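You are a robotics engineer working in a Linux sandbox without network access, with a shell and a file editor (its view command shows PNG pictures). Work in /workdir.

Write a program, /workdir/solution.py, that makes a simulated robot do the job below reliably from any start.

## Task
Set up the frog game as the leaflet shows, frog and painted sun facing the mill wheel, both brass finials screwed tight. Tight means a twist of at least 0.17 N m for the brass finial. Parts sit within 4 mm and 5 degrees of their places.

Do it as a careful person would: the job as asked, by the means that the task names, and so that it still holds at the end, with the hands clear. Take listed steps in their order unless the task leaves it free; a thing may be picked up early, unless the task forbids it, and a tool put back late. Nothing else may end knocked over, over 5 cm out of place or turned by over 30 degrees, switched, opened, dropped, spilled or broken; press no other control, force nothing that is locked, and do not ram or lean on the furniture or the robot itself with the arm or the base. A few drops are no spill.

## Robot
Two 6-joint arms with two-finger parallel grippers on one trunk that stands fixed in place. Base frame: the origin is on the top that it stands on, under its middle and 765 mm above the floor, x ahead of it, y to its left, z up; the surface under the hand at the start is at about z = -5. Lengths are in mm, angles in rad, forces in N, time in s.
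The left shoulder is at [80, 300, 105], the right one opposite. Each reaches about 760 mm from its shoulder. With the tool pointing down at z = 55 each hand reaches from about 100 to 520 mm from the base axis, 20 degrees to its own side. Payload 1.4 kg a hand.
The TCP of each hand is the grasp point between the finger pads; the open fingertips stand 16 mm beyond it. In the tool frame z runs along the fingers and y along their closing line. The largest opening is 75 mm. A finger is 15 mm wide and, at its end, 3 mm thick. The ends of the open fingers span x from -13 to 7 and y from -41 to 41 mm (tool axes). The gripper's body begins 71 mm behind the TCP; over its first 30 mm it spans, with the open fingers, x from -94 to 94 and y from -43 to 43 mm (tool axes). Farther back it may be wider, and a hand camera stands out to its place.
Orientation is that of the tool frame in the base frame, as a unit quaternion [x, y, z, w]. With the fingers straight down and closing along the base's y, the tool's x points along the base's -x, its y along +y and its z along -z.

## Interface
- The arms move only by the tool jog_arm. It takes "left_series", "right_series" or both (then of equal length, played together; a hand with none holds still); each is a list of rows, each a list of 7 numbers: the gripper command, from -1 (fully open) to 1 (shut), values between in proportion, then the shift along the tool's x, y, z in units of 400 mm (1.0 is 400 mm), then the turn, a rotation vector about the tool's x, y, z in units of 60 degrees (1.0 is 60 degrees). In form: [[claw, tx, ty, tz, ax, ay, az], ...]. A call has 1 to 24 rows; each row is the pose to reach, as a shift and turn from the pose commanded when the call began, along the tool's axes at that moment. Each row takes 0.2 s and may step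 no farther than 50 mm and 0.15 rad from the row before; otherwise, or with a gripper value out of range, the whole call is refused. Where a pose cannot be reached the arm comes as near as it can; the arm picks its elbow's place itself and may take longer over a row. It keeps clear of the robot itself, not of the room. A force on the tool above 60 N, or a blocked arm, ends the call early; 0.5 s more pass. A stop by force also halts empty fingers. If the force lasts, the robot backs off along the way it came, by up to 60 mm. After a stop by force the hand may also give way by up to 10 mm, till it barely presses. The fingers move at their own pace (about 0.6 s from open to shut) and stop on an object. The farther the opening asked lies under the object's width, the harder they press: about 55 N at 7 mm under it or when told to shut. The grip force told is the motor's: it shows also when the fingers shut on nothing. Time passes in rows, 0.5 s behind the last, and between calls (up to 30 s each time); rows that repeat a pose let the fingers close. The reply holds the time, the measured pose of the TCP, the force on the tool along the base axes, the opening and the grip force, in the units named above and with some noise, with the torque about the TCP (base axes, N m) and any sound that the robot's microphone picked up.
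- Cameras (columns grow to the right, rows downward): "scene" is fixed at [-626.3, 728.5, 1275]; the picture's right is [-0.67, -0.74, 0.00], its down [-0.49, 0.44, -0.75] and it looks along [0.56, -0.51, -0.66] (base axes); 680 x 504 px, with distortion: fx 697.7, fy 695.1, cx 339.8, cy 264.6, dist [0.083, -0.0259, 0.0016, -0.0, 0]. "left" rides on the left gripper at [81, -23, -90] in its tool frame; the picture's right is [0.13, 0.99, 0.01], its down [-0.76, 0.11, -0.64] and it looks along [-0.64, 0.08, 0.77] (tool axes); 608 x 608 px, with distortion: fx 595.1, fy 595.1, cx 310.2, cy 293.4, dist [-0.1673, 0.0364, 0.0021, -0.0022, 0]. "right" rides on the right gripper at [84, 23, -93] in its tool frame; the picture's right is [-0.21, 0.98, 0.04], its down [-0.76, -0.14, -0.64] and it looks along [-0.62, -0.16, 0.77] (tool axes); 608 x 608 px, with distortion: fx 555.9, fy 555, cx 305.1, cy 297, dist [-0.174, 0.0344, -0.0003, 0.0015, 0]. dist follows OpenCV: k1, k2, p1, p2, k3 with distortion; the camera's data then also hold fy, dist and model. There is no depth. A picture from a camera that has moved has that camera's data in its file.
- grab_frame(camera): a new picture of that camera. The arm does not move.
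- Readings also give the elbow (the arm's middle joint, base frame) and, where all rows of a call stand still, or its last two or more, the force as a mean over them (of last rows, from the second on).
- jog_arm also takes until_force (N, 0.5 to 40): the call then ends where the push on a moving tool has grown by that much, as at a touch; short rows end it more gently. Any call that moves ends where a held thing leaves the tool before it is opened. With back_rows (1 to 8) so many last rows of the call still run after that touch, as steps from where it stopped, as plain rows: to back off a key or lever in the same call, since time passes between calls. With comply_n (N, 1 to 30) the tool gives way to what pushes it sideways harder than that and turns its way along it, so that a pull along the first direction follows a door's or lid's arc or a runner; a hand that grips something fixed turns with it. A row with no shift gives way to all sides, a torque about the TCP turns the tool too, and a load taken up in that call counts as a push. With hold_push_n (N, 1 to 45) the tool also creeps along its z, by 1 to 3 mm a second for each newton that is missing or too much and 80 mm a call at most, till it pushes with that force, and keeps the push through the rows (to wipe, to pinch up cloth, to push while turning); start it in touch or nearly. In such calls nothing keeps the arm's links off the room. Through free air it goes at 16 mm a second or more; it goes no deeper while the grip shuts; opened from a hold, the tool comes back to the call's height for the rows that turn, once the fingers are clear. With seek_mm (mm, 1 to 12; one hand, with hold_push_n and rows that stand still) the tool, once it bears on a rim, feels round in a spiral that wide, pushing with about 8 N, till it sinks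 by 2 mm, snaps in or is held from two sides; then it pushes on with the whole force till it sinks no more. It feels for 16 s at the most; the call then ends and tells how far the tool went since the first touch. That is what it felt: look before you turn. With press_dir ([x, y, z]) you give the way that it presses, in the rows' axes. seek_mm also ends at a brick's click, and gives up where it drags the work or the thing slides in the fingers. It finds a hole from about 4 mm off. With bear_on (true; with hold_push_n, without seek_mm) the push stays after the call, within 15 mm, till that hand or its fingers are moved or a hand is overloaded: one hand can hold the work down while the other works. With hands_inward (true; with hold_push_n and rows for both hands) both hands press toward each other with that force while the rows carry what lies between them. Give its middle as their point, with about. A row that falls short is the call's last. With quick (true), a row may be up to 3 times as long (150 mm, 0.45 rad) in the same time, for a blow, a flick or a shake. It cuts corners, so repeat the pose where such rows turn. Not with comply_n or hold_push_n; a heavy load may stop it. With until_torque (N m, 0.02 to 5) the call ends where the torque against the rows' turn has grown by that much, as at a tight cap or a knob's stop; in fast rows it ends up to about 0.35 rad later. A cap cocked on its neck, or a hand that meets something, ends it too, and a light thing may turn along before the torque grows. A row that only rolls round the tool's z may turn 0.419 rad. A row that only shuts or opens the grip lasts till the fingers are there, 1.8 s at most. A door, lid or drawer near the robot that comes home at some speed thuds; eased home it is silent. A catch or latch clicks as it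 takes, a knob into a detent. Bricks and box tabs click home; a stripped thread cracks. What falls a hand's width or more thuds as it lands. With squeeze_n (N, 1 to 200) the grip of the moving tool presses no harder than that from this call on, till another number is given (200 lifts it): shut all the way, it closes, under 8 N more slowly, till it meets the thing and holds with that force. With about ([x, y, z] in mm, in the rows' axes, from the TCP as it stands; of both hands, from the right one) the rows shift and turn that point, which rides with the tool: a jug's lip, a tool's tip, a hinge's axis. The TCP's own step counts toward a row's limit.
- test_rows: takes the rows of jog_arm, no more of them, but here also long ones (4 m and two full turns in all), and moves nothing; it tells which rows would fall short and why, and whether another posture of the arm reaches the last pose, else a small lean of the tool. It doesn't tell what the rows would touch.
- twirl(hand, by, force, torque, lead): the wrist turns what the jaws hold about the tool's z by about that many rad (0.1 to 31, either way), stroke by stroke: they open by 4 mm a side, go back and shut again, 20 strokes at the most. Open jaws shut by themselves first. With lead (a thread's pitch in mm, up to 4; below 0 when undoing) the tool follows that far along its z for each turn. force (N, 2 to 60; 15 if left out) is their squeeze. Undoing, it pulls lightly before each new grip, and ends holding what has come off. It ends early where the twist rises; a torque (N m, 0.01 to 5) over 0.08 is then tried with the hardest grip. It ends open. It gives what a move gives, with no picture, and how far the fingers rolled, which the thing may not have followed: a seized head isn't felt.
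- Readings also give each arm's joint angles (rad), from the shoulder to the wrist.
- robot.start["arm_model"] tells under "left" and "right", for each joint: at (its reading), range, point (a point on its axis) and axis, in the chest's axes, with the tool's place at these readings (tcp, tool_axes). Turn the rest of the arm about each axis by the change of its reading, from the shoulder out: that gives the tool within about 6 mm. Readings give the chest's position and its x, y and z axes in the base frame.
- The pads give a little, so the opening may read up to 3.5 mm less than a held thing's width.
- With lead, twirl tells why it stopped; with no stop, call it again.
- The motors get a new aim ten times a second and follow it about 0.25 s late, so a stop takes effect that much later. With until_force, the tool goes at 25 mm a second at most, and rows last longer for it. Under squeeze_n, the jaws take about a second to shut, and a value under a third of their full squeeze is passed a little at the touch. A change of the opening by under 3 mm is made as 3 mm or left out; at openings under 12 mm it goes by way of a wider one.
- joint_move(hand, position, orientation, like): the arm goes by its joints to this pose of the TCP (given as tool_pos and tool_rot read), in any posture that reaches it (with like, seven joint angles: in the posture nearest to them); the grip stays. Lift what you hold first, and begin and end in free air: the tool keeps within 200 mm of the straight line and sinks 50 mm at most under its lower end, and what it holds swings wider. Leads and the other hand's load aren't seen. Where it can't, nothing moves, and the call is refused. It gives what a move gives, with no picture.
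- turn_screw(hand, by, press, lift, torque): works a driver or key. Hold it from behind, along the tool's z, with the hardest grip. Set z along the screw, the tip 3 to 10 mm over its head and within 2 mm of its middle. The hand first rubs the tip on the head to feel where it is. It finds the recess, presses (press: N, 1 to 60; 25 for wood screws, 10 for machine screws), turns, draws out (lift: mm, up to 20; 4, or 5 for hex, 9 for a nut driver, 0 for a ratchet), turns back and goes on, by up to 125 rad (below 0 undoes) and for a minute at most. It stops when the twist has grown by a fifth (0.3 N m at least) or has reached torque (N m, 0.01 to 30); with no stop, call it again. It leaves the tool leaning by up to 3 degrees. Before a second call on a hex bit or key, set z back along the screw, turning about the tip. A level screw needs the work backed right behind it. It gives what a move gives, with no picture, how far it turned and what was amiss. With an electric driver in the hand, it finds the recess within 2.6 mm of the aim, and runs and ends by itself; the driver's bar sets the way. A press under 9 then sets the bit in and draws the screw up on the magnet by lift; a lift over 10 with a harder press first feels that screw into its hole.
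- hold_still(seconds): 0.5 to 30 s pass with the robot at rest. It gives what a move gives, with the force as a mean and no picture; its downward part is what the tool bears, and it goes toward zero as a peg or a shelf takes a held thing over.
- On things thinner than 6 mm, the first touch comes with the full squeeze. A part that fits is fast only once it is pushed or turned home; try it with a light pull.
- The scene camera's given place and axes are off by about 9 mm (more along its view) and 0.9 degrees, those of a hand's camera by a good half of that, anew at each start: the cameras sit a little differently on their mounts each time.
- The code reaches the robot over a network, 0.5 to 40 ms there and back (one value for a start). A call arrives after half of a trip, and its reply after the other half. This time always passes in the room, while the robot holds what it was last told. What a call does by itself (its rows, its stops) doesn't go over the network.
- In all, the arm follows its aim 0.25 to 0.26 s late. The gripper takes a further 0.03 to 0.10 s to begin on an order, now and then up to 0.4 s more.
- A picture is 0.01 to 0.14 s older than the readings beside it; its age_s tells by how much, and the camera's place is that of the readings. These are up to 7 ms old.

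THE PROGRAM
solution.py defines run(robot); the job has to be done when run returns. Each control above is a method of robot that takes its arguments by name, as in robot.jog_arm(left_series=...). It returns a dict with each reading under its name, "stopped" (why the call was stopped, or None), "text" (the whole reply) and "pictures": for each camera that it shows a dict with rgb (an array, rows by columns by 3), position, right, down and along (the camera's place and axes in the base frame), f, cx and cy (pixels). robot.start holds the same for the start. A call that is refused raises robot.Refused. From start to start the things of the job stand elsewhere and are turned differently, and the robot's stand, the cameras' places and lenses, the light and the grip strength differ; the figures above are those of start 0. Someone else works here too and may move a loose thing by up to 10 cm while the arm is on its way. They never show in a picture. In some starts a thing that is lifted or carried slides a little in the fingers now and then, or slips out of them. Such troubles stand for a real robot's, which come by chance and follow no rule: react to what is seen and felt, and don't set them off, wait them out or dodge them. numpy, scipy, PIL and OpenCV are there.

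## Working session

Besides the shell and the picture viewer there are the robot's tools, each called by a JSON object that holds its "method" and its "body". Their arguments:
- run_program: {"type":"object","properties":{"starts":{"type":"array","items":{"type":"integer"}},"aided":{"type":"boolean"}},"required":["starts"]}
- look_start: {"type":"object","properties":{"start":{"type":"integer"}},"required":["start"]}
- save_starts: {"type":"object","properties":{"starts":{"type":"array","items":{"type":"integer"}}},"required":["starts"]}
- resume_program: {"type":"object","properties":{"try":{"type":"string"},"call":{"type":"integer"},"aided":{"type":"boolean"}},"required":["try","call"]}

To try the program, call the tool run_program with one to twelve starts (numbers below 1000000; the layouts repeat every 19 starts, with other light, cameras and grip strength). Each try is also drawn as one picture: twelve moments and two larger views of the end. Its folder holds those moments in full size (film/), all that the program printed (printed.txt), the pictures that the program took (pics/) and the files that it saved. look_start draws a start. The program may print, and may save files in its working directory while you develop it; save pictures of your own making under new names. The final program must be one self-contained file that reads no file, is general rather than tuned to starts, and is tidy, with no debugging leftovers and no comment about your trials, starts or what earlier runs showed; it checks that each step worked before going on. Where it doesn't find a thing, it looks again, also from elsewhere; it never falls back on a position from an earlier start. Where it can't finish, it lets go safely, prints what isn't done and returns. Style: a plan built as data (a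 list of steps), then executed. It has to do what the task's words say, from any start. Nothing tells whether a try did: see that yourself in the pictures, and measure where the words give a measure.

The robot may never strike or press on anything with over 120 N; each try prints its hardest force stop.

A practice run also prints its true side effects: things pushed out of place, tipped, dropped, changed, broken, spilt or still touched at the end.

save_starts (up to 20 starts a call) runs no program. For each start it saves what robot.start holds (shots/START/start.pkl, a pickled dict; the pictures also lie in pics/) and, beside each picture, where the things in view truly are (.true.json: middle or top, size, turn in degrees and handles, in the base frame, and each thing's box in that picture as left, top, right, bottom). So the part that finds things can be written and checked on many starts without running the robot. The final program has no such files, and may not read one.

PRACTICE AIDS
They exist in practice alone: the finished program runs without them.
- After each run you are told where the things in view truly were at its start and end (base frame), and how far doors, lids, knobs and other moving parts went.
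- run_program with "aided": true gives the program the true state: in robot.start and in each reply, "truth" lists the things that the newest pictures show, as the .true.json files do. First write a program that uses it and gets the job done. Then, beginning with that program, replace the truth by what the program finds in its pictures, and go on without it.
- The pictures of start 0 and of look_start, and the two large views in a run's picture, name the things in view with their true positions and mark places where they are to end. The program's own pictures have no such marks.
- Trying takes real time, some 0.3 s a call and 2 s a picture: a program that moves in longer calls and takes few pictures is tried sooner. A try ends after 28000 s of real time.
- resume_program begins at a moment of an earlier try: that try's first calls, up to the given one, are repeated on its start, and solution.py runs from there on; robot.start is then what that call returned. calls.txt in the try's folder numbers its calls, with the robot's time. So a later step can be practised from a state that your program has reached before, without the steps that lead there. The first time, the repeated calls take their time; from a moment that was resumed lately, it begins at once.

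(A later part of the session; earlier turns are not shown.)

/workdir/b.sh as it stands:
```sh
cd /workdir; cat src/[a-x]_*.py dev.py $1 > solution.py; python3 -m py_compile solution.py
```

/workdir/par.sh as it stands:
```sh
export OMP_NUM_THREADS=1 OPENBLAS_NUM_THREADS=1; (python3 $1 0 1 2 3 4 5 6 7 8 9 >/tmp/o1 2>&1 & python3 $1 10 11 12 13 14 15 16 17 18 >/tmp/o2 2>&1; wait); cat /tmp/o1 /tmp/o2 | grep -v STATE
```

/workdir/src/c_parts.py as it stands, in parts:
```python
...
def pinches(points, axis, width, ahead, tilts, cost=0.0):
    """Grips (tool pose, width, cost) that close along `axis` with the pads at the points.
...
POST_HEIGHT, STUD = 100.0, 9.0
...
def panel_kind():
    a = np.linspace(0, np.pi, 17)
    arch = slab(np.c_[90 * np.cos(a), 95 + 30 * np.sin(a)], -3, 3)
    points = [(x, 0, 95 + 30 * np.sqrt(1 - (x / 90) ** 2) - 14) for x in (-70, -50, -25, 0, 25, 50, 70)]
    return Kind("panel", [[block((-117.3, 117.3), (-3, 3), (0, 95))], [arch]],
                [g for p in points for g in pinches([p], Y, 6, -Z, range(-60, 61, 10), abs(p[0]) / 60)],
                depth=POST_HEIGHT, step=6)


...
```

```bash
        self.travel_to(arm, shift(0, 0, arm.load.kind.rise) @ tool)
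        arm.settle(shift(0, 0, arm.load.kind.rise) @ tool, PAD * Z, 1.5, 2)
        arm.glide([shift(0, 0, -3) @ tool], 4.0, 2, -arm.burden * Z)
        trace('  set down', arm.tool[:3, 3] - tool[:3, 3])
        self.let_go(arm.width + 12)

    # ------------------------------------------------------------ steering a held part

    def holding(self, pose):
        """The pose of the tool that holds the part at a pose."""
        return self.cabinet.pose @ pose @ inv(self.right.held)

    def miss(self, pose, point):
        """How far a point of the held part is from where a pose puts it."""
        return apply(inv(self.cabinet.pose) @ self.right.tool @ self.right.held, point) - apply(pose, point)

    def locate_load(self, views, span, mark=None):
        """Corrects the pose of the held part to where the views show it against the cabinet.  Gives the fit's weight."""
        arm, thing = self.right, self.right.load
        views = [view for view in views if self.anchor(view, mark)]
        swings = np.arange(-int(span / 1.5), int(span / 1.5) + 1) * 3 / thing.kind.solid.radius
        poses = [arm.tool @ about(PAD * Z, turn(Y, swing)) @ arm.held for swing in swings]
        doubt = spread_about(inv(arm.held) @ shift(PAD * Z), span * spread(0.5, (0.15, 0.5, 0.15)))
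        fit = find_solid(views, thing.kind.solid, poses, span, doubt, self.room.screens(thing.middle, [thing]), 0.1)
        trace('   locate', ''.join(v.arm.name[0] for v in views), fit.score, int(fit.shown), fit.pose[:3, 3] - thing.pose[:3, 3], rotvec(inv(arm.tool) @ fit.pose @ inv(arm.held)) / DEG, np.abs(fit.slips).max(initial=0))
        keep_fit(views, thing.kind.name, fit)
        if fit.weight > 0.35:
            thing.pose, arm.held = fit.pose, inv(arm.tool) @ fit.pose
        return fit.weight

    def sight_load(self, point, mark=None):
        """Finds the held part against the cabinet from three sides.  Gives False if the cabinet has moved."""
        views = []
        for _ in range(2):
            view, moved = self.watch(point, views)
            if moved:
                return False
            views.append(view)
        views.append(self.picture(self.right))
        if self.locate_load(views, 6.0, mark) < 0.5 and self.locate_load(views, 15.0, mark) < 0.35:
            raise Trouble(f"the {self.right.load.kind.name} is not to be seen in the fingers")
        return True

    def approach(self, pose, tip, mark=None):
        """Brings the held part to a pose, and the left hand to where it sees the part's tip there."""
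        for _ in range(3):
            self.travel_to(self.right, self.holding(pose))
            if self.sight_load(apply(pose, tip) * [0.9, 0.9, 0.6] + 10 * Z, mark):
                return
            self.stand_by(self.left)
        raise Trouble("the cabinet keeps moving")

    def hover(self, pose, tip, mark=None):
        """Holds the part still at a pose, with its tip true to half a millimetre."""
        arm = self.right
        arm.glide([self.holding(pose)], 5.0)
        for _ in range(5):
            arm.settle(self.holding(pose), apply(arm.held, tip), 0.7, 3)
            views = [self.picture(a) for a in self.arms]
            if self.locate_load(views, 1.0, mark) < 0.45:
                self.locate_load(views, 8.0, mark)
            trace('  hover', self.miss(pose, tip), rotvec(arm.tool @ inv(self.holding(pose))) / DEG)
            if np.linalg.norm(self.miss(pose, tip) * [1, 1, 0.2]) < 0.6:
                break

    def dip(self, mouth, tip, depth):
        """Lowers the hovering part till its tip would be `depth` below the mouth of its seat."""
        arm = self.right
        for height in (3, 1, -2, -depth):
            aim = self.holding(shift(0, 0, height) @ mouth)
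            arm.glide([aim], 2.0)
            arm.trim(aim, apply(arm.held, tip), np.full(3, 0.5 * (height > 0)))
        trace('  dip', self.miss(mouth, tip))

    def enter(self, mouth, tip, mark=None, sunk=3.0):
        """Gets the tip of the held part into its seat; at the pose `mouth` the tip is level with the seat's rim."""
        for attempt in range(6):
            if attempt % 2 == 0:
                self.approach(shift(0, 0, 10) @ mouth, tip, mark)
            self.hover(shift(0, 0, 6) @ mouth, tip, mark)
            self.dip(mouth, tip, 6)
            for size in (0.6, 1.0, 0):
                if self.miss(mouth, tip)[2] < -sunk:
                    return
                self.right.shake(self.holding(shift(0, 0, -6) @ mouth), size)
                trace('  shaken', self.miss(mouth, tip))
            self.right.glide([self.holding(shift(0, 0, 10) @ mouth)], 5.0)
        raise Trouble(f"the {self.right.load.kind.name} finds no way into its seat")

    def lower(self, seat):
        """Takes the entered part down till it stops, wiggling and pushing it where it binds."""
        arm, stuck = self.right, 0
        height = self.miss(seat, np.zeros(3))[2]
        while stuck < (4 if height > 1 else 1):
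            aim = self.holding(shift(0, 0, max(height - 7, -4)) @ seat)
            if stuck or height < 4:
                arm.shake(aim, 1.0, -(1 + 2 * stuck) * Z)
            else:
                arm.glide([aim], 4.0)
            now = self.miss(seat, np.zeros(3))[2]
            height, stuck = now, stuck + 1 if now > height - 2 else 0
        trace('  lowered', stuck, self.miss(seat, np.zeros(3)), rotvec(arm.tool @ inv(self.holding(seat))) / DEG)
        self.let_go(arm.width + 12)

    # ------------------------------------------------------------ the ways in which parts go in

    def plug(self, seat):
        """Sets a part's peg, pins or axle straight down into its seat."""
        depth = self.right.load.kind.depth
        self.enter(shift(0, 0, depth) @ seat, -depth * seat[2, :3])
        self.lower(seat)

    def post_at(self, seat):
        return min(self.room.of("post"), key=lambda post: gap(post.pose, self.cabinet.pose @ seat)[0])

    def slide_fence(self, seat):
        """Sets the tall end's corner into the post's groove, levels the fence on the way down, and plugs its tab."""
        arm = self.right
        corner = apply(self.cabinet.pose @ seat @ rearing(0, 110), FENCE_CORNER)
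        angle = max(6 * DEG, arm.least_turn(self.holding(seat @ rearing(0, 110)), corner, -self.cabinet.pose[:3, 1]))
        self.enter(seat @ rearing(angle, POST_HEIGHT), FENCE_CORNER, self.post_at(seat))
        for share, height in ((1, 80), (0.7, 60), (0.3, 40), (0, 22)):
            arm.glide([self.holding(seat @ rearing(share * angle, height, -2))], 5.0)
            trace('  slide', angle / DEG, self.miss(seat @ rearing(share * angle, height, 0), FENCE_CORNER))
        self.enter(seat @ shift(-FENCE_TAB), FENCE_TAB)
        self.lower(seat)

    def slide_panel(self, seat):
        """Rests the leaning panel in the mouths of both grooves, then stands it up and lets it down in a light grip."""
        arm, ends = self.right, mirrored(115 * X + 3 * Y, X)
        over = self.cabinet.pose @ seat @ leaning(0, 112)
        lean = max(16 * DEG, arm.least_turn(over @ inv(arm.held), over[:3, 3], -over[:3, 0]))
        for aside in (0, 1, -1, 2, -2):
            self.approach(seat @ leaning(lean, 112), np.zeros(3))
            self.hover(seat @ shift(aside * X) @ leaning(lean, 107), np.zeros(3))
            self.dip(seat @ shift(aside * X) @ leaning(lean, 101), np.zeros(3), 10)
            arm.shake(self.holding(seat @ leaning(lean, 91)))
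            trace('  ends', lean / DEG, *self.miss(seat, ends))
            if self.miss(seat, ends)[:, 2].max() < POST_HEIGHT - 1.5:
                break
            arm.glide([self.holding(seat @ leaning(lean, 112))], 5.0)
        else:
            raise Trouble("the panel finds no way into the grooves")
        arm.grip(0, squeeze_n=4)
        path = [(a, np.interp(a / DEG, (-5, 2, 8, 16), (80, 84, 90, 93))) for a in np.arange(lean, -5 * DEG, -3 * DEG)]
        tools, twisted = [], 0.0
        for angle, height in path + [(-5 * DEG, 72), (-3 * DEG, 55), (0, 35), (0, -3)]:
            tool = self.holding(seat @ leaning(angle, height))
            twisted = max(twisted, arm.least_turn(tool, apply(tool, PAD * Z), -over[:3, 0]))
            tools.append(about(apply(tool, PAD * Z), turn(over[:3, 0], -twisted)) @ tool)
        with contextlib.suppress(Lost):
            arm.glide(tools, 3.0)
            arm.shake(tools[-1])
        trace('  slid', twisted / DEG, arm.width, arm.tool[:3, 3] - tools[-1][:3, 3])
        self.let_go(34)

    def strokes(self, foot):
        """Poses of the tool round a finial with its foot at a point, clockwise over the widest angle in reach."""
        arm, best = self.right, []
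        yaws = np.arctan2(*(foot - arm.base)[1::-1]) + np.arange(80, -81, -4) * DEG
        for pitch in np.arange(44, 62, 4) * DEG:
            tools = np.array([shift(foot + KNOB * Z) @ tool_rot(yaw, pitch) @ shift(0, 0, -PAD) for yaw in yaws])
            free = arm.solve(shift(0, 0, STUD) @ tools)[1] > 0.06
            free[free] = self.room.clearance(arm, arm.solve(tools[free])[0], KNOB_WIDTH + 9, self.room.of("finial")) > 3
            runs = [[k for k, _ in run] for clear, run in itertools.groupby(enumerate(free), lambda f: f[1]) if clear]
            best = max([best] + [tools[run][:31] for run in runs], key=len)
        if len(best) < 6:
            raise Trouble("the hand has no room to turn the finial")
        return best

    def lag(self):
        """How far the right hand is held back from turning clockwise."""
        return -rotvec(self.right.commanded @ inv(self.right.read))[2]

    def screw(self, seat):
        """Sets a finial on its stud and turns it down, stroke by stroke, till it withstands a firm twist."""
        arm, finial = self.right, self.right.load
        self.enter(seat @ shift(0, 0, STUD), np.zeros(3), self.post_at(seat), 1.0)
        foot = apply(self.cabinet.pose, seat[:3, 3])
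        knob = apply(arm.held, KNOB * Z)
        tools = self.strokes(foot) @ shift(0, -knob[1], 0)
        height = self.miss(seat, np.zeros(3))[2]
        arm.load, arm.burden = None, 0.0
        for stroke in range(int(10 * 90 / len(tools))):
            arm.grip(KNOB_WIDTH + 9)
            nearest = np.argmin([gap(arm.tool, tool)[1] for tool in tools])
            arm.glide(shift(0, 0, height) @ tools[nearest::-1], 44.0, 1)
            arm.grip(0, squeeze_n=18)
            arm.glide(shift(0, 0, height - 3) @ tools, 30.0, 1)
            height = max(0.0, height - len(tools) / 90)
            trace('  stroke', stroke, len(tools), arm.width, self.lag() / DEG, apply(arm.tool, PAD * Z) - foot)
            if abs(arm.width - KNOB_WIDTH) > 4:
                break
            if self.lag() > 1.2 * DEG and self.tighten(shift(0, 0, height) @ tools):
                finial.pose = self.cabinet.pose @ seat
                return self.let_go(KNOB_WIDTH + 12)
        self.let_go(KNOB_WIDTH + 12)
        raise Trouble("the finial does not go tight")

    def tighten(self, tools):
        """Twists the finial in the hardest grip.  Gives whether it held the hand back by well over the twist asked for."""
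        arm, middle = self.right, len(tools) // 2
        arm.grip(KNOB_WIDTH + 9)
        arm.glide(tools[:middle - 3:-1], 44.0)
        arm.shake(tools[middle - 2])
        arm.grip(0, squeeze_n=200)
        for angle in range(3, 28, 2):
            arm.glide([about(apply(tools[0], PAD * Z), turn(Z, -angle * DEG)) @ tools[middle - 2]], 5.0, 1)
            trace('  tighten', angle, self.lag() / DEG, arm.torque)
            if self.lag() > 2.2 * DEG:
                return True
        return False


# ---------------------------------------------------------------- the plan

@dataclass
class Way:
    """How a part goes in: the Fitter's method, the poses against its seat of which the hand must reach one
    with a firm grip, and those against that one which it must reach as well."""
    method: object
    goals: tuple = (np.eye(4),)
    above: tuple = ()


@dataclass
class Step:
    words: str
    part: str
    seat: np.ndarray
    way: Way


PLUG, SCREW = Way(Fitter.plug), Way(Fitter.screw)
BETWEEN_POSTS = Way(Fitter.slide_panel, [leaning(a * DEG, 92) for a in range(18, 52, 3)], [20])
DOWN_THE_POST = Way(Fitter.slide_fence, above=[24, rearing(24 * DEG, 110)])
PLAN = [
    Step("the frog, facing the mill wheel", "frog", shift(0, 0, 0), PLUG),
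    Step("the right mill fork", "fork", shift(-85, -27, 0), PLUG),
    Step("the left mill fork", "fork", shift(-85, 27, 0), PLUG),
    Step("the mill wheel", "wheel", shift(-85, 0, 25), PLUG),
    Step("the right bridge", "bridge", shift(-85, -80, 0) @ turn(Z, 90 * DEG), PLUG),
    Step("the left bridge", "bridge", shift(-85, 80, 0) @ turn(Z, 90 * DEG), PLUG),
    Step("the right post", "post", shift(110, -125, 0), PLUG),
    Step("the left post", "post", shift(110, 125, 0), PLUG),
    Step("the panel, its sun facing the mill wheel", "panel", shift(110, 0, 0) @ turn(Z, 90 * DEG), BETWEEN_POSTS),
    Step("the right fence", "fence", shift(-30, -125, 0), DOWN_THE_POST),
    Step("the left fence", "fence", shift(-30, 125, 0), DOWN_THE_POST),
    Step("the right finial, screwed tight", "finial", shift(110, -125, POST_HEIGHT), SCREW),
    Step("the left finial, screwed tight", "finial", shift(110, 125, POST_HEIGHT), SCREW),
]
E
cat > src/i_job.py <<'E'


# ---------------------------------------------------------------- carrying it out

class Worker(Fitter):
    """Carries out steps, checks them and tries again where they fail."""

    home = None

    def loose(self, name):
        """A part of a kind that is not yet in its place."""
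        things = [thing for thing in self.room.of(name) if thing.seat is None]
        if not things:
            return self.seek(name, self.right.base)
        return min(things, key=lambda t: np.linalg.norm(t.middle - self.right.base) - 10 * self.room.level(t.middle))

    def sits(self, thing, seat):
        """Whether the cameras, as they stand, show a part in a seat."""
        goal, views = self.cabinet.pose @ seat, [self.picture(arm) for arm in self.arms]
        thing.pose = goal
        views = [view for view in views if self.anchor(view)]
        fit = find_solid(views, thing.kind.solid, goal, 4, spread(1.0, 1.0), self.room.screens(thing.middle, [thing]))
        thing.pose = fit.pose
        trace(' sits', ''.join(v.arm.name[0] for v in views), fit.weight, misfit(thing, goal), (inv(goal) @ fit.pose)[:3, 3], rotvec(inv(goal) @ fit.pose) / DEG)
        keep_fit(views, thing.kind.name, fit)
        return fit.weight > 0.45 and misfit(thing, goal) < 2

    def attempt(self, step, thing, shunned):
        """Takes a part one move nearer to its seat.  Gives whether it is seen to sit there."""
        arm, kind = self.right, thing.kind
        self.examine(thing)
        if step.way is not SCREW and misfit(thing, self.cabinet.pose @ step.seat) < 2.5:
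            return True
        seats = [step.seat @ twin for twin in kind.twins]
        goals = np.array([self.cabinet.pose @ seat @ goal for goal in step.way.goals for seat in seats])
        move = self.room.next_move(arm, thing, goals, step.way.above or [kind.rise], shunned)
        trace(' move', move.goal, move.cost, move.pick.cost)
        shunned.append(thing.pose @ move.grip)
        self.home = thing.pose
        self.take(thing, move)
        shunned.pop()
        if move.goal is None:
            self.set_down(move.pose)
            return False
        mark(self, 'held')
        step.way.method(self, seats[move.goal % len(seats)])
        return self.sits(thing, step.seat)

    def free_hand(self):
        """Puts what the hand still holds back where it was taken from."""
        if self.right.load:
            self.stand_by(self.left)
            self.set_down(self.home)

    def carry_out(self, step):
        thing, shunned, why = None, [], "it does not go in"
        for _ in range(8):
            try:
                self.free_hand()
                thing = thing or self.loose(step.part)
                if self.attempt(step, thing, shunned):
                    thing.seat, thing.pose = step.seat, self.cabinet.pose @ step.seat
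                    return
            except Lost as lost:
                trace('LOST', lost)
                why = lost
                if self.right.load:
                    self.let_go(OPEN_WIDTH / 2)
                self.room.things.remove(lost.thing)
                thing = self.seek(step.part, lost.thing.middle)
            except Trouble as trouble:
                trace('TROUBLE', trouble)
                why = trouble
        raise Trouble(why)

    def park(self):
        for action in (self.free_hand, lambda: self.stand_by(self.left), lambda: self.stand_by(self.right)):
            with contextlib.suppress(Trouble):
                action()


def run(robot):
    worker, to_do = Worker(robot), list(PLAN)
    try:
        worker.calibrate()
        worker.take_stock()
        while to_do:
            worker.carry_out(to_do[0])
            to_do.pop(0)
    except (Trouble, robot.Refused) as trouble:
        print(f"Stopped, as {trouble}.  Not done:", "; ".join(step.words for step in to_do))
    worker.park()
E
sed -i 's/^import copy$/import contextlib\nimport copy/' src/a_base.py
cat > dev.py <<'E'

import pickle, time, sys, traceback
np.set_printoptions(precision=2, suppress=True, linewidth=200)
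def undump(name):
    out,kw=pickle.load(open(name,'rb')); V=[]
    for d in out:
        v=View.__new__(View); v.__dict__.update(d); v.cache={}; v.arm=None; v.screens=[]; V.append(v)
    return V,kw
SEATS=[(s.part,s.seat) for s in PLAN]
LOG=sys.stdout; SPY=None; META=None
def trace(*a):
    def f(x):
        if isinstance(x,(float,np.floating)): return '%.2f'%x
        if isinstance(x,tuple): return '('+' '.join(map(f,x))+')'
        if isinstance(x,np.ndarray) and x.ndim==1: return '['+' '.join('%.1f'%y for y in x)+']'
        return str(x)
    LOG.write(('%d '%SPY.n if SPY else '')+' '.join(map(f,a))+'\n'); LOG.flush()
def slim(v):
    d={k:x for k,x in v.__dict__.items() if k not in('cache','arm','screens','rgb')}; d['hand']=v.arm.name; d['tools']=[s[1] for s in v.screens]; return d
def keep(*a):
    if META: pickle.dump(a,META); META.flush()
def keep_view(v): v.n=SPY.n if SPY else 0; keep('view',v.n,slim(v))
def keep_fit(views,name,fit): keep('fit',SPY.n if SPY else 0,[slim(v) for v in views],name,fit.pose,fit.slips,fit.score,[(t.kind.name,t.pose) for t in W_[0].room.things] if W_ else [])
ARMKEYS=('held','burden','droop','offset','sag','play','stand','mount','told_mount','finger_mount','lash','claw','commanded')
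W_=[]
def save_state(w,name):
    pickle.dump(dict(arms={a.name:{k:getattr(a,k) for k in ARMKEYS} for a in w.arms},things=[(t.kind.name,t.pose,t.seat) for t in w.room.things],zones=w.room.zones,table=w.room.table,home=w.home,
      loads={a.name:(w.room.things.index(a.load),a.held) for a in w.arms if a.load}),open(name,'wb'))
def mark(w,tag):
    if SPY: save_state(w,'s%d.pkl'%SPY.n); trace('##',tag)
def load_state(w,name):
    s=pickle.load(open(name,'rb'))
    for a in w.arms: a.__dict__.update(s['arms'][a.name]); a.motors=None; a.note(w.robot.start)
    w.room.things=[Thing(KINDS[n],p,q) for n,p,q in s['things']]; w.room.zones=s['zones']; w.room.table=s['table']; w.cabinet=w.room.of('cabinet')[0]; w.home=s.get('home')
    for a in w.arms:
        if a.name in s['loads']: i,h=s['loads'][a.name]; a.load,a.held=w.room.things[i],h
class Spy:
    def __init__(s,robot): s.robot=robot; s.start=robot.start; s.Refused=robot.Refused; s.n=0
    def __getattr__(s,name):
        def call(**k):
            r=getattr(s.robot,name)(**k); s.n+=1
            odd=[l[:200] for l in r['text'].split('\n') if l.strip() and not l.startswith(('left','right','time_s','chest','truth','picture','Picture'))] if name!='grab_frame' else []
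            if odd or r['stopped']: trace('!',str(r['stopped'])[:90],odd if not r['stopped'] else odd[1:])
            if name=='grab_frame' and 'truth' in r: keep('truth',s.n,[{k:t.get(k) for k in('name','centre','yaw','tilt','foot_top_z')} for t in r['truth']])
            return r
        return call
def run(robot):
    global LOG,SPY,META
    robot=SPY=Spy(robot); LOG=open('log.txt','w'); META=open('meta.pkl','wb')
    try: main(robot)
    except Exception: trace(traceback.format_exc()); print(traceback.format_exc()[-100:])
def resumed(robot,name):
    robot.start['pictures']=pickle.load(open('/workdir/shots/0/start.pkl','rb'))['pictures']
    w=Worker(robot); load_state(w,'/workdir/runs/'+name); W_.append(w)
    n=name.split('/s')[-1][:-4]; SPY.n=int(n) if n.isdigit() else 0
    return w
def fresh(robot):
    w=Worker(robot); W_.append(w); w.calibrate(); w.take_stock(); return w
def steps(w,which):
    for k in which:
        mark(w,'step %d %s'%(k,PLAN[k].part)); w.carry_out(PLAN[k])
    mark(w,'end'); w.park()
E
cat > ex13.py <<'E'
def main(robot):
    steps(fresh(robot),range(13))
E
sed -i 's/w.room.zones=Room(\[\]).zones/w.room.keep_out(w.cabinet.pose,BEHIND_CABINET)/' lib.py
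cat > t8.py <<'E'
from lib import *
for s in map(int,sys.argv[1:]):
    w=room_of(s); room=w.room; R=w.right; cab=w.cabinet.pose; out=[]; t0=time.time()
    for st in PLAN:
        name=st.part
        if not [t for t in room.of(name) if t.seat is None]: continue
        th=w.loose(name); K=th.kind; goals=np.array([cab@st.seat@t@g for g in st.way.goals for t in K.twins]); txt=name[:3]+'%d:'%np.linalg.norm(th.middle[:2]-R.base[:2]); hop=0
        try:
            for hop in range(4):
                m=room.next_move(R,th,goals,st.way.above or [K.rise])
                a=np.arccos(-(th.pose@m.grip)[2,2])/DEG; b=np.arccos(-(m.pose@m.grip)[2,2])/DEG
                txt+='[%d %.0f/%.0f %s%.1f]'%(m.width,a,b,'p%.1f '%m.pick.cost if m.pick.cost else '',m.cost); th.pose=m.pose
                if m.goal is not None: break
            if name in('panel','fence'): txt+='x%.0f g%d'%(apply(m.grip,PAD*Z)[0],m.goal)
            if name=='finial': out.append('n%d'%len(w.strokes(apply(cab,st.seat[:3,3]))))
        except Trouble as e: txt+='XX'+('pick' if 'where' in str(e) else 'goal')
        th.pose=cab@st.seat; th.seat=st.seat
        if name in('panel','fence') or 'XX' in txt: out.append(txt)
    print(s,' '.join(out),'%.0fs'%(time.time()-t0))
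E
sh par.sh t8.py
```

```text
0 pan523:[6 52/56 3.2]x0 g4 fen424:[6 30/30 0.7]x65 g0 fen473:[6 40/40 0.8]x65 g0 n31 n25 6s
1 pan524:[6 40/47 3.1]x0 g3 fen426:[6 30/30 0.7]x65 g0 fen474:[6 40/40 0.8]x65 g0 n29 n21 6s
2 pan545:[6 40/53 p1.2 5.6]x-25 g7 fen458:[6 30/30 0.7]x65 g0 fen500:[6 40/40 0.8]x65 g0 n23 n17 5s
3 pan461:[6 30/43 3.3]x0 g5 fen378:[6 30/30 0.6]x65 g0 fen417:[6 30/30 0.7]x65 g0 n30 n31 11s
4 pan448:[6 20/38 3.4]x0 g5 fen354:[6 30/30 0.7]x65 g0 fen399:[6 30/30 0.7]x65 g0 n30 n31 12s
5 pan561:[6 50/56 p1.2 4.4]x0 g4 fen458:[6 30/30 0.7]x65 g0 fen509:[6 50/50 0.9]x65 g0 n31 n23 5s
6 pan459:[6 30/43 3.3]x0 g5 fen369:[6 30/30 0.6]x65 g0 fen412:[6 30/30 0.7]x65 g0 n30 n29 7s
7 pan564:[6 60/66 4.0]x25 g6 fen471:[6 30/30 0.7]x65 g0 fen516:[6 40/40 0.8]x65 g0 n27 n19 6s
8 pan547:[6 30/50 p1.2 5.5]x0 g8 fen467:[6 30/30 0.7]x65 g0 fen506:[6 40/40 0.8]x65 g0 n27 n21 6s
9 pan512:[6 40/52 3.6]x0 g6 fen422:[6 30/30 0.7]x65 g0 fen465:[6 30/30 0.7]x65 g0 n27 n27 6s
10 pan519:[6 30/50 4.1]x0 g8 fen424:[6 30/30 0.7]x65 g0 fen471:[6 40/40 0.7]x65 g0 n31 n29 4s
11 pan524:[6 38/48 3.3]x0 g4 fen432:[6 30/30 0.7]x65 g0 fen477:[6 40/40 0.7]x65 g0 n31 n27 5s
12 pan474:[6 20/38 3.3]x0 g5 fen381:[6 30/30 0.6]x65 g0 fen426:[6 30/30 0.7]x65 g0 n29 n27 5s
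13 pan481:[6 30/43 3.2]x0 g5 fen398:[6 30/30 0.7]x65 g0 fen437:[6 30/30 0.7]x65 g0 n28 n29 5s
14 pan442:[6 20/38 3.5]x0 g5 fen343:[6 30/30 0.7]x65 g0 fen390:[6 30/30 0.7]x65 g0 n31 n31 7s
15 pan476:[6 30/43 3.4]x0 g5 fen383:[6 20/20 0.6]x65 g0 fen427:[6 30/30 0.6]x65 g0 n29 n31 5s
16 pan589:[6 60/65 3.6]x0 g5 fen503:[6 40/40 0.7]x65 g0 fen544:[6 50/50 0.8]x65 g0 n29 n21 4s
17 pan542:[6 30/48 p1.2 4.7]x0 g7 fen436:[6 30/30 0.7]x65 g0 fen487:[6 40/40 0.8]x65 g0 n30 n29 5s
18 pan512:[6 40/52 3.8]x0 g6 fen422:[6 30/30 0.7]x65 g0 fen465:[6 40/40 0.7]x65 g0 n25 n25 7s
```

```bash
cd /workdir; python3 - <<'E'
p='src/c_parts.py'; s=open(p).read()
s=s.replace("""    points = [(x, 0, 95 + 30 * np.sqrt(1 - (x / 90) ** 2) - 14) for x in (-70, -50, -25, 0, 25, 50, 70)]
""","")
s=s.replace("""                [g for p in points for g in pinches([p], Y, 6, -Z, range(-60, 61, 10), abs(p[0]) / 60)],
                depth=POST_HEIGHT, step=6)""","""                pinches([(0, 0, 116)], Y, 6, -Z, range(-60, 61, 5)), depth=POST_HEIGHT, step=6)""")
open(p,'w').write(s)
E
sh par.sh t8.py | cut -d' ' -f1-6 | tr '\n' ' '; sh b.sh ex13.py
```

```text
0 pan523:[6 47/52 3.1]x0 g4 fen424:[6 1 pan524:[6 40/48 3.1]x0 g4 fen426:[6 2 pan545:[6 35/55 p1.2 5.5]x0 g9 3 pan461:[6 35/48 3.4]x0 g6 fen378:[6 4 pan448:[6 25/41 3.4]x0 g5 fen354:[6 5 pan561:[6 55/60 p1.2 4.4]x0 g4 6 pan459:[6 35/47 3.3]x0 g5 fen369:[6 7 pan564:[6 60/67 4.0]x0 g7 fen471:[6 8 pan547:[6 35/55 p1.2 5.8]x0 g9 9 pan512:[6 25/43 3.7]x0 g6 fen422:[6 10 pan519:[6 35/57 4.3]x0 g10 fen424:[6 11 pan524:[6 38/48 3.3]x0 g4 fen432:[6 12 pan474:[6 20/38 3.3]x0 g5 fen381:[6 13 pan481:[6 35/47 3.2]x0 g5 fen398:[6 14 pan442:[6 25/43 3.5]x0 g6 fen343:[6 15 pan476:[6 35/47 3.5]x0 g5 fen383:[6 16 pan589:[6 60/65 3.7]x0 g5 fen503:[6 17 pan542:[6 30/48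 p1.2 4.8]x0 g7 18 pan512:[6 45/57 3.9]x0 g7 fen422:[6 
```

{"method": "run_program", "body": {"starts": [0,10,3], "aided": true}}

```text
start 0: the program ran to its end; ended at 1417 s after 634 calls; force stops 0; side effects: none; picture: runs/033_start0/film.png
truly, at the start (base frame, mm): frog game cabinet middle [431.0, -191.0, 26.0], turned -88.0 degrees; grooved post middle [227.0, -6.0, 73.0], turned 91.0 degrees; side fence middle [289.0, 118.0, 59.0], turned -86.0 degrees; mill fork middle [364.0, -384.0, 30.0], turned -88.0 degrees; arched bridge middle [198.0, -594.0, 10.0], turned -136.0 degrees; grooved post middle [367.0, 3.0, 73.0], turned 94.0 degrees; side fence middle [293.0, 58.0, 59.0], turned -86.0 degrees; mill fork middle [358.0, -420.0, 29.0], turned 8.0 degrees; arched bridge middle [337.0, -570.0, 12.0], turned 53.0 degrees; sun panel middle [295.0, 172.0, 70.0], turned -171.0 degrees; mill wheel middle [502.0, -530.0, 20.0], turned -81.0 degrees; brass frog middle [258.0, -418.0, 38.0], turned 92.0 degrees; brass finial middle [513.0, -435.0, 20.0], turned 106.0 degrees; brass finial middle [231.0, -364.0, 20.0], turned 125.0 degrees; unsealed sauce bottle middle [527.0, 358.0, 102.0], turned 55.0 degrees; frog board middle [357.0, -474.0, 11.0], turned -88.0 degrees
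truly, at the end (base frame, mm): frog game cabinet middle [431.0, -191.0, 26.0], turned -88.0 degrees; grooved post middle [227.0, -6.0, 73.0], turned 91.0 degrees; side fence middle [289.0, 118.0, 59.0], turned -86.0 degrees; mill fork middle [360.0, -359.0, 16.0], turned 92.0 degrees; arched bridge middle [197.0, -594.0, 10.0], turned -135.0 degrees; grooved post middle [367.0, 3.0, 73.0], turned 94.0 degrees; side fence middle [293.0, 58.0, 59.0], turned -86.0 degrees; mill fork middle [357.0, -420.0, 29.0], turned 8.0 degrees; arched bridge middle [337.0, -571.0, 12.0], turned 53.0 degrees; sun panel middle [295.0, 172.0, 70.0], turned -171.0 degrees; mill wheel middle [502.0, -530.0, 20.0], turned -81.0 degrees; brass frog middle [428.0, -191.0, 76.0], turned -88.0 degrees; brass finial middle [513.0, -435.0, 20.0], turned 106.0 degrees; brass finial middle [230.0, -364.0, 20.0], turned 125.0 degrees; capper bell middle [347.0, 496.0, 260.0], slid to -0.0 (shut 0.0, open 20.0); frog game leaflet middle [664.0, -382.0, 128.0], turned -88.0 degrees
truly, parts that move: capper bell slides from 0 (shut) to 20 (open) mm: -0 at the start, -0 to -0 on the way, -0 at the end; capper lever turns from -80 (shut) to 20 (open) degrees: -80 at the start, -80 to -80 on the way, -80 at the end
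y", line 2262, in carry_out
    raise Trouble(why)
<run_path>.Trouble: the fork is not where it was

start 10: the program ran to its end; ended at 899 s after 435 calls; force stops 0; side effects: none; picture: runs/033_start10/film.png
truly, at the start (base frame, mm): frog game cabinet middle [404.0, -251.0, 30.0], turned -94.0 degrees; grooved post middle [273.0, -46.0, 78.0], turned -91.0 degrees; side fence middle [344.0, 73.0, 64.0], turned -91.0 degrees; mill fork middle [315.0, -435.0, 34.0], turned -86.0 degrees; arched bridge middle [121.0, -635.0, 24.0], turned 140.0 degrees; grooved post middle [413.0, -48.0, 78.0], turned -176.0 degrees; side fence middle [343.0, 13.0, 64.0], turned -91.0 degrees; mill fork middle [311.0, -495.0, 34.0], turned -94.0 degrees; arched bridge middle [251.0, -641.0, 16.0], turned 138.0 degrees; sun panel middle [345.0, 133.0, 77.0], turned -1.0 degrees; mill wheel middle [302.0, -552.0, 24.0], turned -94.0 degrees; brass frog middle [247.0, -422.0, 42.0], turned 112.0 degrees; brass finial middle [403.0, -590.0, 24.0], turned 21.0 degrees; crown capper middle [402.0, 456.0, 184.0], turned -4.0 degrees; unsealed sauce bottle middle [552.0, 213.0, 106.0], turned -37.0 degrees; frog board middle [299.0, -524.0, 16.0], turned -94.0 degrees
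truly, at the end (base frame, mm): frog game cabinet middle [404.0, -251.0, 30.0], turned -94.0 degrees; grooved post middle [273.0, -46.0, 78.0], turned -91.0 degrees; side fence middle [344.0, 73.0, 64.0], turned -91.0 degrees; mill fork middle [315.0, -435.0, 34.0], turned -86.0 degrees; arched bridge middle [121.0, -635.0, 24.0], turned 140.0 degrees; grooved post middle [413.0, -48.0, 78.0], turned -176.0 degrees; side fence middle [343.0, 13.0, 64.0], turned -91.0 degrees; mill fork middle [311.0, -495.0, 34.0], turned -94.0 degrees; arched bridge middle [251.0, -641.0, 16.0], turned 138.0 degrees; sun panel middle [345.0, 133.0, 77.0], turned -1.0 degrees; mill wheel middle [299.0, -551.0, 24.0], turned -94.0 degrees; brass frog middle [401.0, -251.0, 81.0], turned -95.0 degrees; bread roll middle [656.0, -15.0, 30.0]; fence board middle [344.0, 43.0, 19.0], turned -91.0 degrees; bread basket middle [652.0, 35.0, 27.0], turned -80.0 degrees; bread roll middle [648.0, 85.0, 30.0]
truly, parts that move: capper bell slides from 0 (shut) to 20 (open) mm: -0 at the start, -0 to -0 on the way, -0 at the end
2262, in carry_out
    raise Trouble(why)
<run_path>.Trouble: the fork can't be gripped where it is

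start 3: the program ran to its end; ended at 941 s after 455 calls; force stops 0; side effects: none; picture: runs/033_start3/film.png
truly, at the start (base frame, mm): frog game cabinet middle [400.0, -336.0, 27.0], turned -96.0 degrees; grooved post middle [272.0, -115.0, 75.0], turned -171.0 degrees; side fence middle [334.0, 9.0, 61.0], turned -86.0 degrees; mill fork middle [306.0, -518.0, 31.0], turned -96.0 degrees; arched bridge middle [123.0, -645.0, 13.0], turned 53.0 degrees; grooved post middle [412.0, -106.0, 75.0], turned 94.0 degrees; side fence middle [338.0, -50.0, 61.0], turned -86.0 degrees; mill fork middle [275.0, -563.0, 30.0], turned -74.0 degrees; arched bridge middle [223.0, -541.0, 31.0], turned 68.0 degrees; sun panel middle [330.0, 69.0, 74.0], turned 4.0 degrees; mill wheel middle [419.0, -655.0, 21.0], turned 159.0 degrees; brass frog middle [206.0, -457.0, 30.0], turned 46.0 degrees; brass finial middle [490.0, -569.0, 10.0], turned 83.0 degrees; brass finial middle [284.0, -691.0, 21.0], turned -104.0 degrees; crown capper middle [414.0, 371.0, 181.0], turned -6.0 degrees; frog board middle [287.0, -606.0, 13.0], turned -96.0 degrees
truly, at the end (base frame, mm): frog game cabinet middle [400.0, -336.0, 27.0], turned -96.0 degrees; grooved post middle [272.0, -115.0, 75.0], turned -171.0 degrees; side fence middle [334.0, 9.0, 61.0], turned -86.0 degrees; mill fork middle [306.0, -518.0, 31.0], turned -96.0 degrees; arched bridge middle [123.0, -645.0, 13.0], turned 53.0 degrees; grooved post middle [412.0, -106.0, 75.0], turned 94.0 degrees; side fence middle [338.0, -50.0, 61.0], turned -86.0 degrees; mill fork middle [312.0, -354.0, 69.0], turned -95.0 degrees; arched bridge middle [223.0, -541.0, 31.0], turned 68.0 degrees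; sun panel middle [330.0, 69.0, 74.0], turned 4.0 degrees; mill wheel middle [419.0, -655.0, 21.0], turned 159.0 degrees; brass frog middle [396.0, -335.0, 78.0], turned -96.0 degrees; brass finial middle [490.0, -569.0, 10.0], turned 83.0 degrees; brass finial middle [284.0, -691.0, 21.0], turned -104.0 degrees; frog board middle [287.0, -606.0, 13.0], turned -96.0 degrees; frog game leaflet middle [604.0, -557.0, 129.0], turned -96.0 degrees
truly, parts that move: capper bell slides from 0 (shut) to 20 (open) mm: -0 at the start, -0 to -0 on the way, -0 at the end
eek
    raise Trouble(f"a {name} is not to be found")
<run_path>.Trouble: a fork is not to be found
```

```bash
cd /workdir; grep -v "register" runs/033_start3/log.txt | cut -c1-150 | head -90
```

```text
31 fingers left 0.78 [-8.3 0.2 -4.4] [-0.2 -0.3 -0.0]
64 fingers right 0.74 [4.4 3.2 0.0] [-0.0 0.1 -0.5]
65 calibrated 20 0.34 1.03
141 survey 30 329 [208.0 94.0 53.0 37.0]
141 found board 0.80 [289.5 -605.0 13.4]
141 found rack 0.80 [340.3 -18.6 16.8]
141 found post 0.85 [277.0 -113.4 75.8]
141 found post 0.85 [416.3 -104.9 75.8]
141 found fence 0.88 [341.8 -49.1 62.5]
141 found fence 0.86 [337.9 10.8 61.6]
141 found panel 0.88 [334.7 70.5 75.9]
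141 found leaflet 0.85 [584.6 -554.5 132.3]
141 found wheel 0.73 [421.0 -655.2 21.8]
141 found bridge 0.81 [123.2 -643.8 13.8]
141 found bridge 0.73 [224.8 -539.9 31.8]
141 found finial 0.69 [285.5 -689.8 21.7]
141 found finial 0.65 [493.2 -568.3 9.9]
141 found fork 0.47 [600.3 20.5 11.1]
141 found fork 0.75 [277.4 -562.1 30.7]
214 survey 30 472 [133.0 86.0 53.0 120.0]
214 found frog 0.68 [208.8 -455.8 32.0]
214 ## step 0 frog
221  examine frog 0.62 1391.85 (0.91 0.01) 2.85
221  move None 2.61 0
224  take frog 44 0.60 444.48 [0.1 0.1 0.3]
226   shut 45.40 [0.0 0.1 -0.9]
227   lift 0 0 [-0.6 1.1 21.7]
228   weight 2.19 45.40
232   set down [0.4 1.4 2.3]
242  examine frog 0.63 1419.29 (0.62 0.01) 1.64
242  move 0 0.63 0
245  take frog 44 0.63 439.44 [0.5 -0.4 0.1]
247   shut 45.40 [0.3 -0.4 -0.7]
248   lift 0 0 [0.6 2.0 22.2]
249   weight 0.76 45.40
249 ## held
257    locate llr 0.59 1034 [0.2 0.1 -0.9] [0.2 2.2 -0.0] 0.23
263    locate rl 0.59 634 [0.1 0.3 0.4] [0.0 0.1 0.0] 0.20
263   hover [-0.1 0.4 1.0] [0.0 0.3 -0.1]
267   dip [-0.5 0.2 -4.4]
270   lowered 2 [-0.3 0.6 0.7] [0.1 -0.3 0.2]
275  sits rl 0.60 1.29 [0.4 0.2 0.7] [-0.1 -1.1 0.7]
275 ## step 1 fork
285  examine fork 0.74 535.62 (0.79 0.03) 1.50
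285  move 0 0.52 0
290  take fork 12 0.63 153.87 [0.4 0.7 1.2]
292   shut 11.60 [0.6 -0.8 -1.3]
293   lift 0 0 [-0.6 -0.6 22.0]
294   weight 0.84 11.60
294 ## held
302    locate llr 0.73 263 [0.8 -0.5 2.7] [0.3 -0.4 0.8] 0.13
308    locate rl 0.74 181 [0.5 0.5 -0.4] [0.0 0.2 0.0] 0.02
308   hover [-0.2 1.1 -0.4] [-0.0 0.1 -0.2]
311    locate rl 0.74 180 [0.1 -0.8 0.1] [0.0 -0.3 0.0] 0.15
311   hover [-0.0 -0.3 0.4] [0.0 -0.2 0.1]
315   dip [-0.1 -0.3 -5.9]
317   lowered 1 [0.1 0.1 0.2] [-0.1 -0.3 -0.1]
322  sits rl 0.70 0.45 [0.2 -0.1 -0.4] [-0.4 -0.2 -0.8]
322 ## step 2 fork
332  examine fork 0.31 546.45 (10.59 0.25) 0.44
332 LOST the fork is not where it was
349 survey 6 152 [26.0 0.0 0.0 0.0]
374 survey 10 712 [79.0 13.0 0.0 0.0]
455 survey 30 641 [185.0 130.0 53.0 24.0]
455 Traceback (most recent call last):
  File "solution.py", line 2249, in carry_out
    if self.attempt(step, thing, shunned):
       ~~~~~~~~~~~~^^^^^^^^^^^^^^^^^^^^^^
  File "solution.py", line 2219, in attempt
    self.examine(thing)
    ~~~~~~~~~~~~^^^^^^^
  File "solution.py", line 1849, in examine
    raise Lost(thing, "is not where it was")
<run_path>.Lost: the fork is not where it was

During handling of the above exception, another exception occurred:

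Traceback (most recent call last):
  File "solution.py", line 2330, in run
    try: main(robot)
         ~~~~^^^^^^^
  File "solution.py", line 2344, in main
    steps(fresh(robot),range(13))
    ~~~~~^^^^^^^^^^^^^^^^^^^^^^^^
  File "solution.py", line 2341, in steps
    mark(w,'step %d %s'%(k,PLAN[k].part)); w.carry_out(PLAN[k])
                                           ~~~~~~~~~~~^^^^^^^^^
  File "solution.py", line 2258, in carry_out
    thing = self.seek(step.part, lost.thing.middle)
  File "solution.py", line 1829, in seek
```

```bash
cd /workdir; grep -h survey runs/032_start1[0-3]/log.txt; cat > lg.sh <<'E'
grep -v "register\| found \|^ \|^$\|^During\|^Trace" runs/$1/log.txt | awk -v a=${2:-0} -v b=${3:-99999} '$1>=a && $1<=b' | cut -c1-${4:-130}
E
grep "found f\|survey" runs/033_start0/log.txt runs/033_start10/log.txt -h; sh lg.sh 033_start0 | sed -n '/step 1/,$p' | head -40;  sh lg.sh 033_start10 | sed -n '/step 1/,$p' | head -12
```

```text
survey 30 398 [309.0 57.0 29.0 9.00]
survey 30 494 [286.0 94.0 19.0 5.00]
survey 30 458 [287.0 100.0 15.0 2.00]
143 survey 30 453 [254.0 89.0 29.0 21.0]
143 found fence 0.86 [277.1 63.4 62.9]
143 found fence 0.85 [270.6 123.7 62.1]
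143 found frog 0.71 [257.0 -414.6 40.2]
143 found finial 0.73 [513.8 -422.3 21.8]
143 found finial 0.73 [227.5 -361.1 20.4]
143 found fork 0.72 [357.3 -411.7 31.0]
215 survey 30 730 [174.0 58.0 30.0 131.0]
215 found fork 0.81 [362.1 -376.0 32.0]
634 survey 7 1448 [42.0 2.0 0.0 0.0]
634 found fork 0.73 [357.5 -351.3 18.5]
131 survey 28 390 [208.0 62.0 79.0 47.0]
131 found fence 0.86 [348.2 10.8 65.4]
131 found fence 0.77 [348.8 70.8 62.2]
131 found frog 0.70 [251.5 -423.6 42.5]
131 found finial 0.72 [407.2 -591.7 22.7]
131 found finial 0.62 [127.4 -451.1 19.1]
131 found fork 0.56 [651.5 -86.7 12.2]
131 found fork 0.49 [580.4 -41.2 13.5]
239 survey 5 358 [32.0 1.0 0.0 0.0]
239 found fork 0.47 [577.2 13.8 6.8]
260 survey 5 243 [31.0 0.0 0.0 0.0]
289 survey 12 545 [100.0 6.0 0.0 0.0]
368 survey 30 826 [244.0 95.0 33.0 24.0]
368 found fork 0.48 [565.0 74.6 10.9]
394 survey 4 119 [25.0 1.0 0.0 0.0]
394 found fork 0.53 [564.7 76.9 9.0]
412 survey 4 108 [24.0 1.0 0.0 0.0]
412 found fork 0.53 [572.9 35.9 7.8]
287 ## step 1 fork
297  examine fork 0.72 401.52 (0.62 0.01) 2.39
297  move 1 0.51 0
302  take fork 16 0.80 117.05 [-0.3 -1.0 -0.4]
304   shut 15.10 [0.6 0.5 -1.1]
305   lift 0 0 [-0.5 0.4 21.6]
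306   weight 0.51 15.10
306 ## held
313 CABINET MOVED 8.56 0.34
319 CABINET MOVED 10.15 0.14
327 CABINET MOVED 9.75 0.26
329 TROUBLE the cabinet keeps moving
334   set down [-0.3 0.6 -0.7]
344  examine fork 0.71 363.43 (1.49 0.02) 1.82
344  move 1 0.52 0
349  take fork 16 0.79 117.29 [-0.6 -0.5 -0.5]
351   shut 15.10 [0.7 0.3 0.0]
352   lift 0 0 [-1.2 -0.0 22.5]
353   weight 0.54 15.10
353 ## held
358 CABINET MOVED 9.66 0.21
366 CABINET MOVED 10.10 0.23
372 CABINET MOVED 10.18 0.14
374 TROUBLE the cabinet keeps moving
378   set down [-1.5 -0.8 12.9]
388  examine fork 0.70 372.16 (12.33 0.01) 1.61
388  move 1 0.51 0
393  take fork 16 0.79 142.79 [-0.4 -0.5 0.2]
395   shut 15.40 [0.6 -0.2 -1.1]
396   lift 0 0 [-1.3 0.2 21.7]
397   weight 0.59 15.10
397 ## held
405 CABINET MOVED 9.85 0.23
411 CABINET MOVED 9.55 0.17
419 CABINET MOVED 9.64 0.24
421 TROUBLE the cabinet keeps moving
425   set down [-0.9 -0.2 -1.2]
436  examine fork 0.71 356.90 (0.61 0.01) 1.74
436  move 1 0.52 0
441  take fork 16 0.80 117.17 [-0.3 -0.4 -0.0]
213 ## step 1 fork
224  examine fork 0.31 573.30 (12.18 0.18) 1.82
224 LOST the fork is not where it was
239 survey 5 358 [32.0 1.0 0.0 0.0]
246  examine fork 0.34 553.75 (1.62 0.11) 1.16
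246 LOST the fork is not where it was
260 survey 5 243 [31.0 0.0 0.0 0.0]
289 survey 12 545 [100.0 6.0 0.0 0.0]
368 survey 30 826 [244.0 95.0 33.0 24.0]
375  examine fork 0.46 543.02 (9.44 0.12) 1.54
375 TROUBLE the fork can't be gripped where it is
383  examine fork 0.33 552.93 (10.24 0.17) 1.32
```

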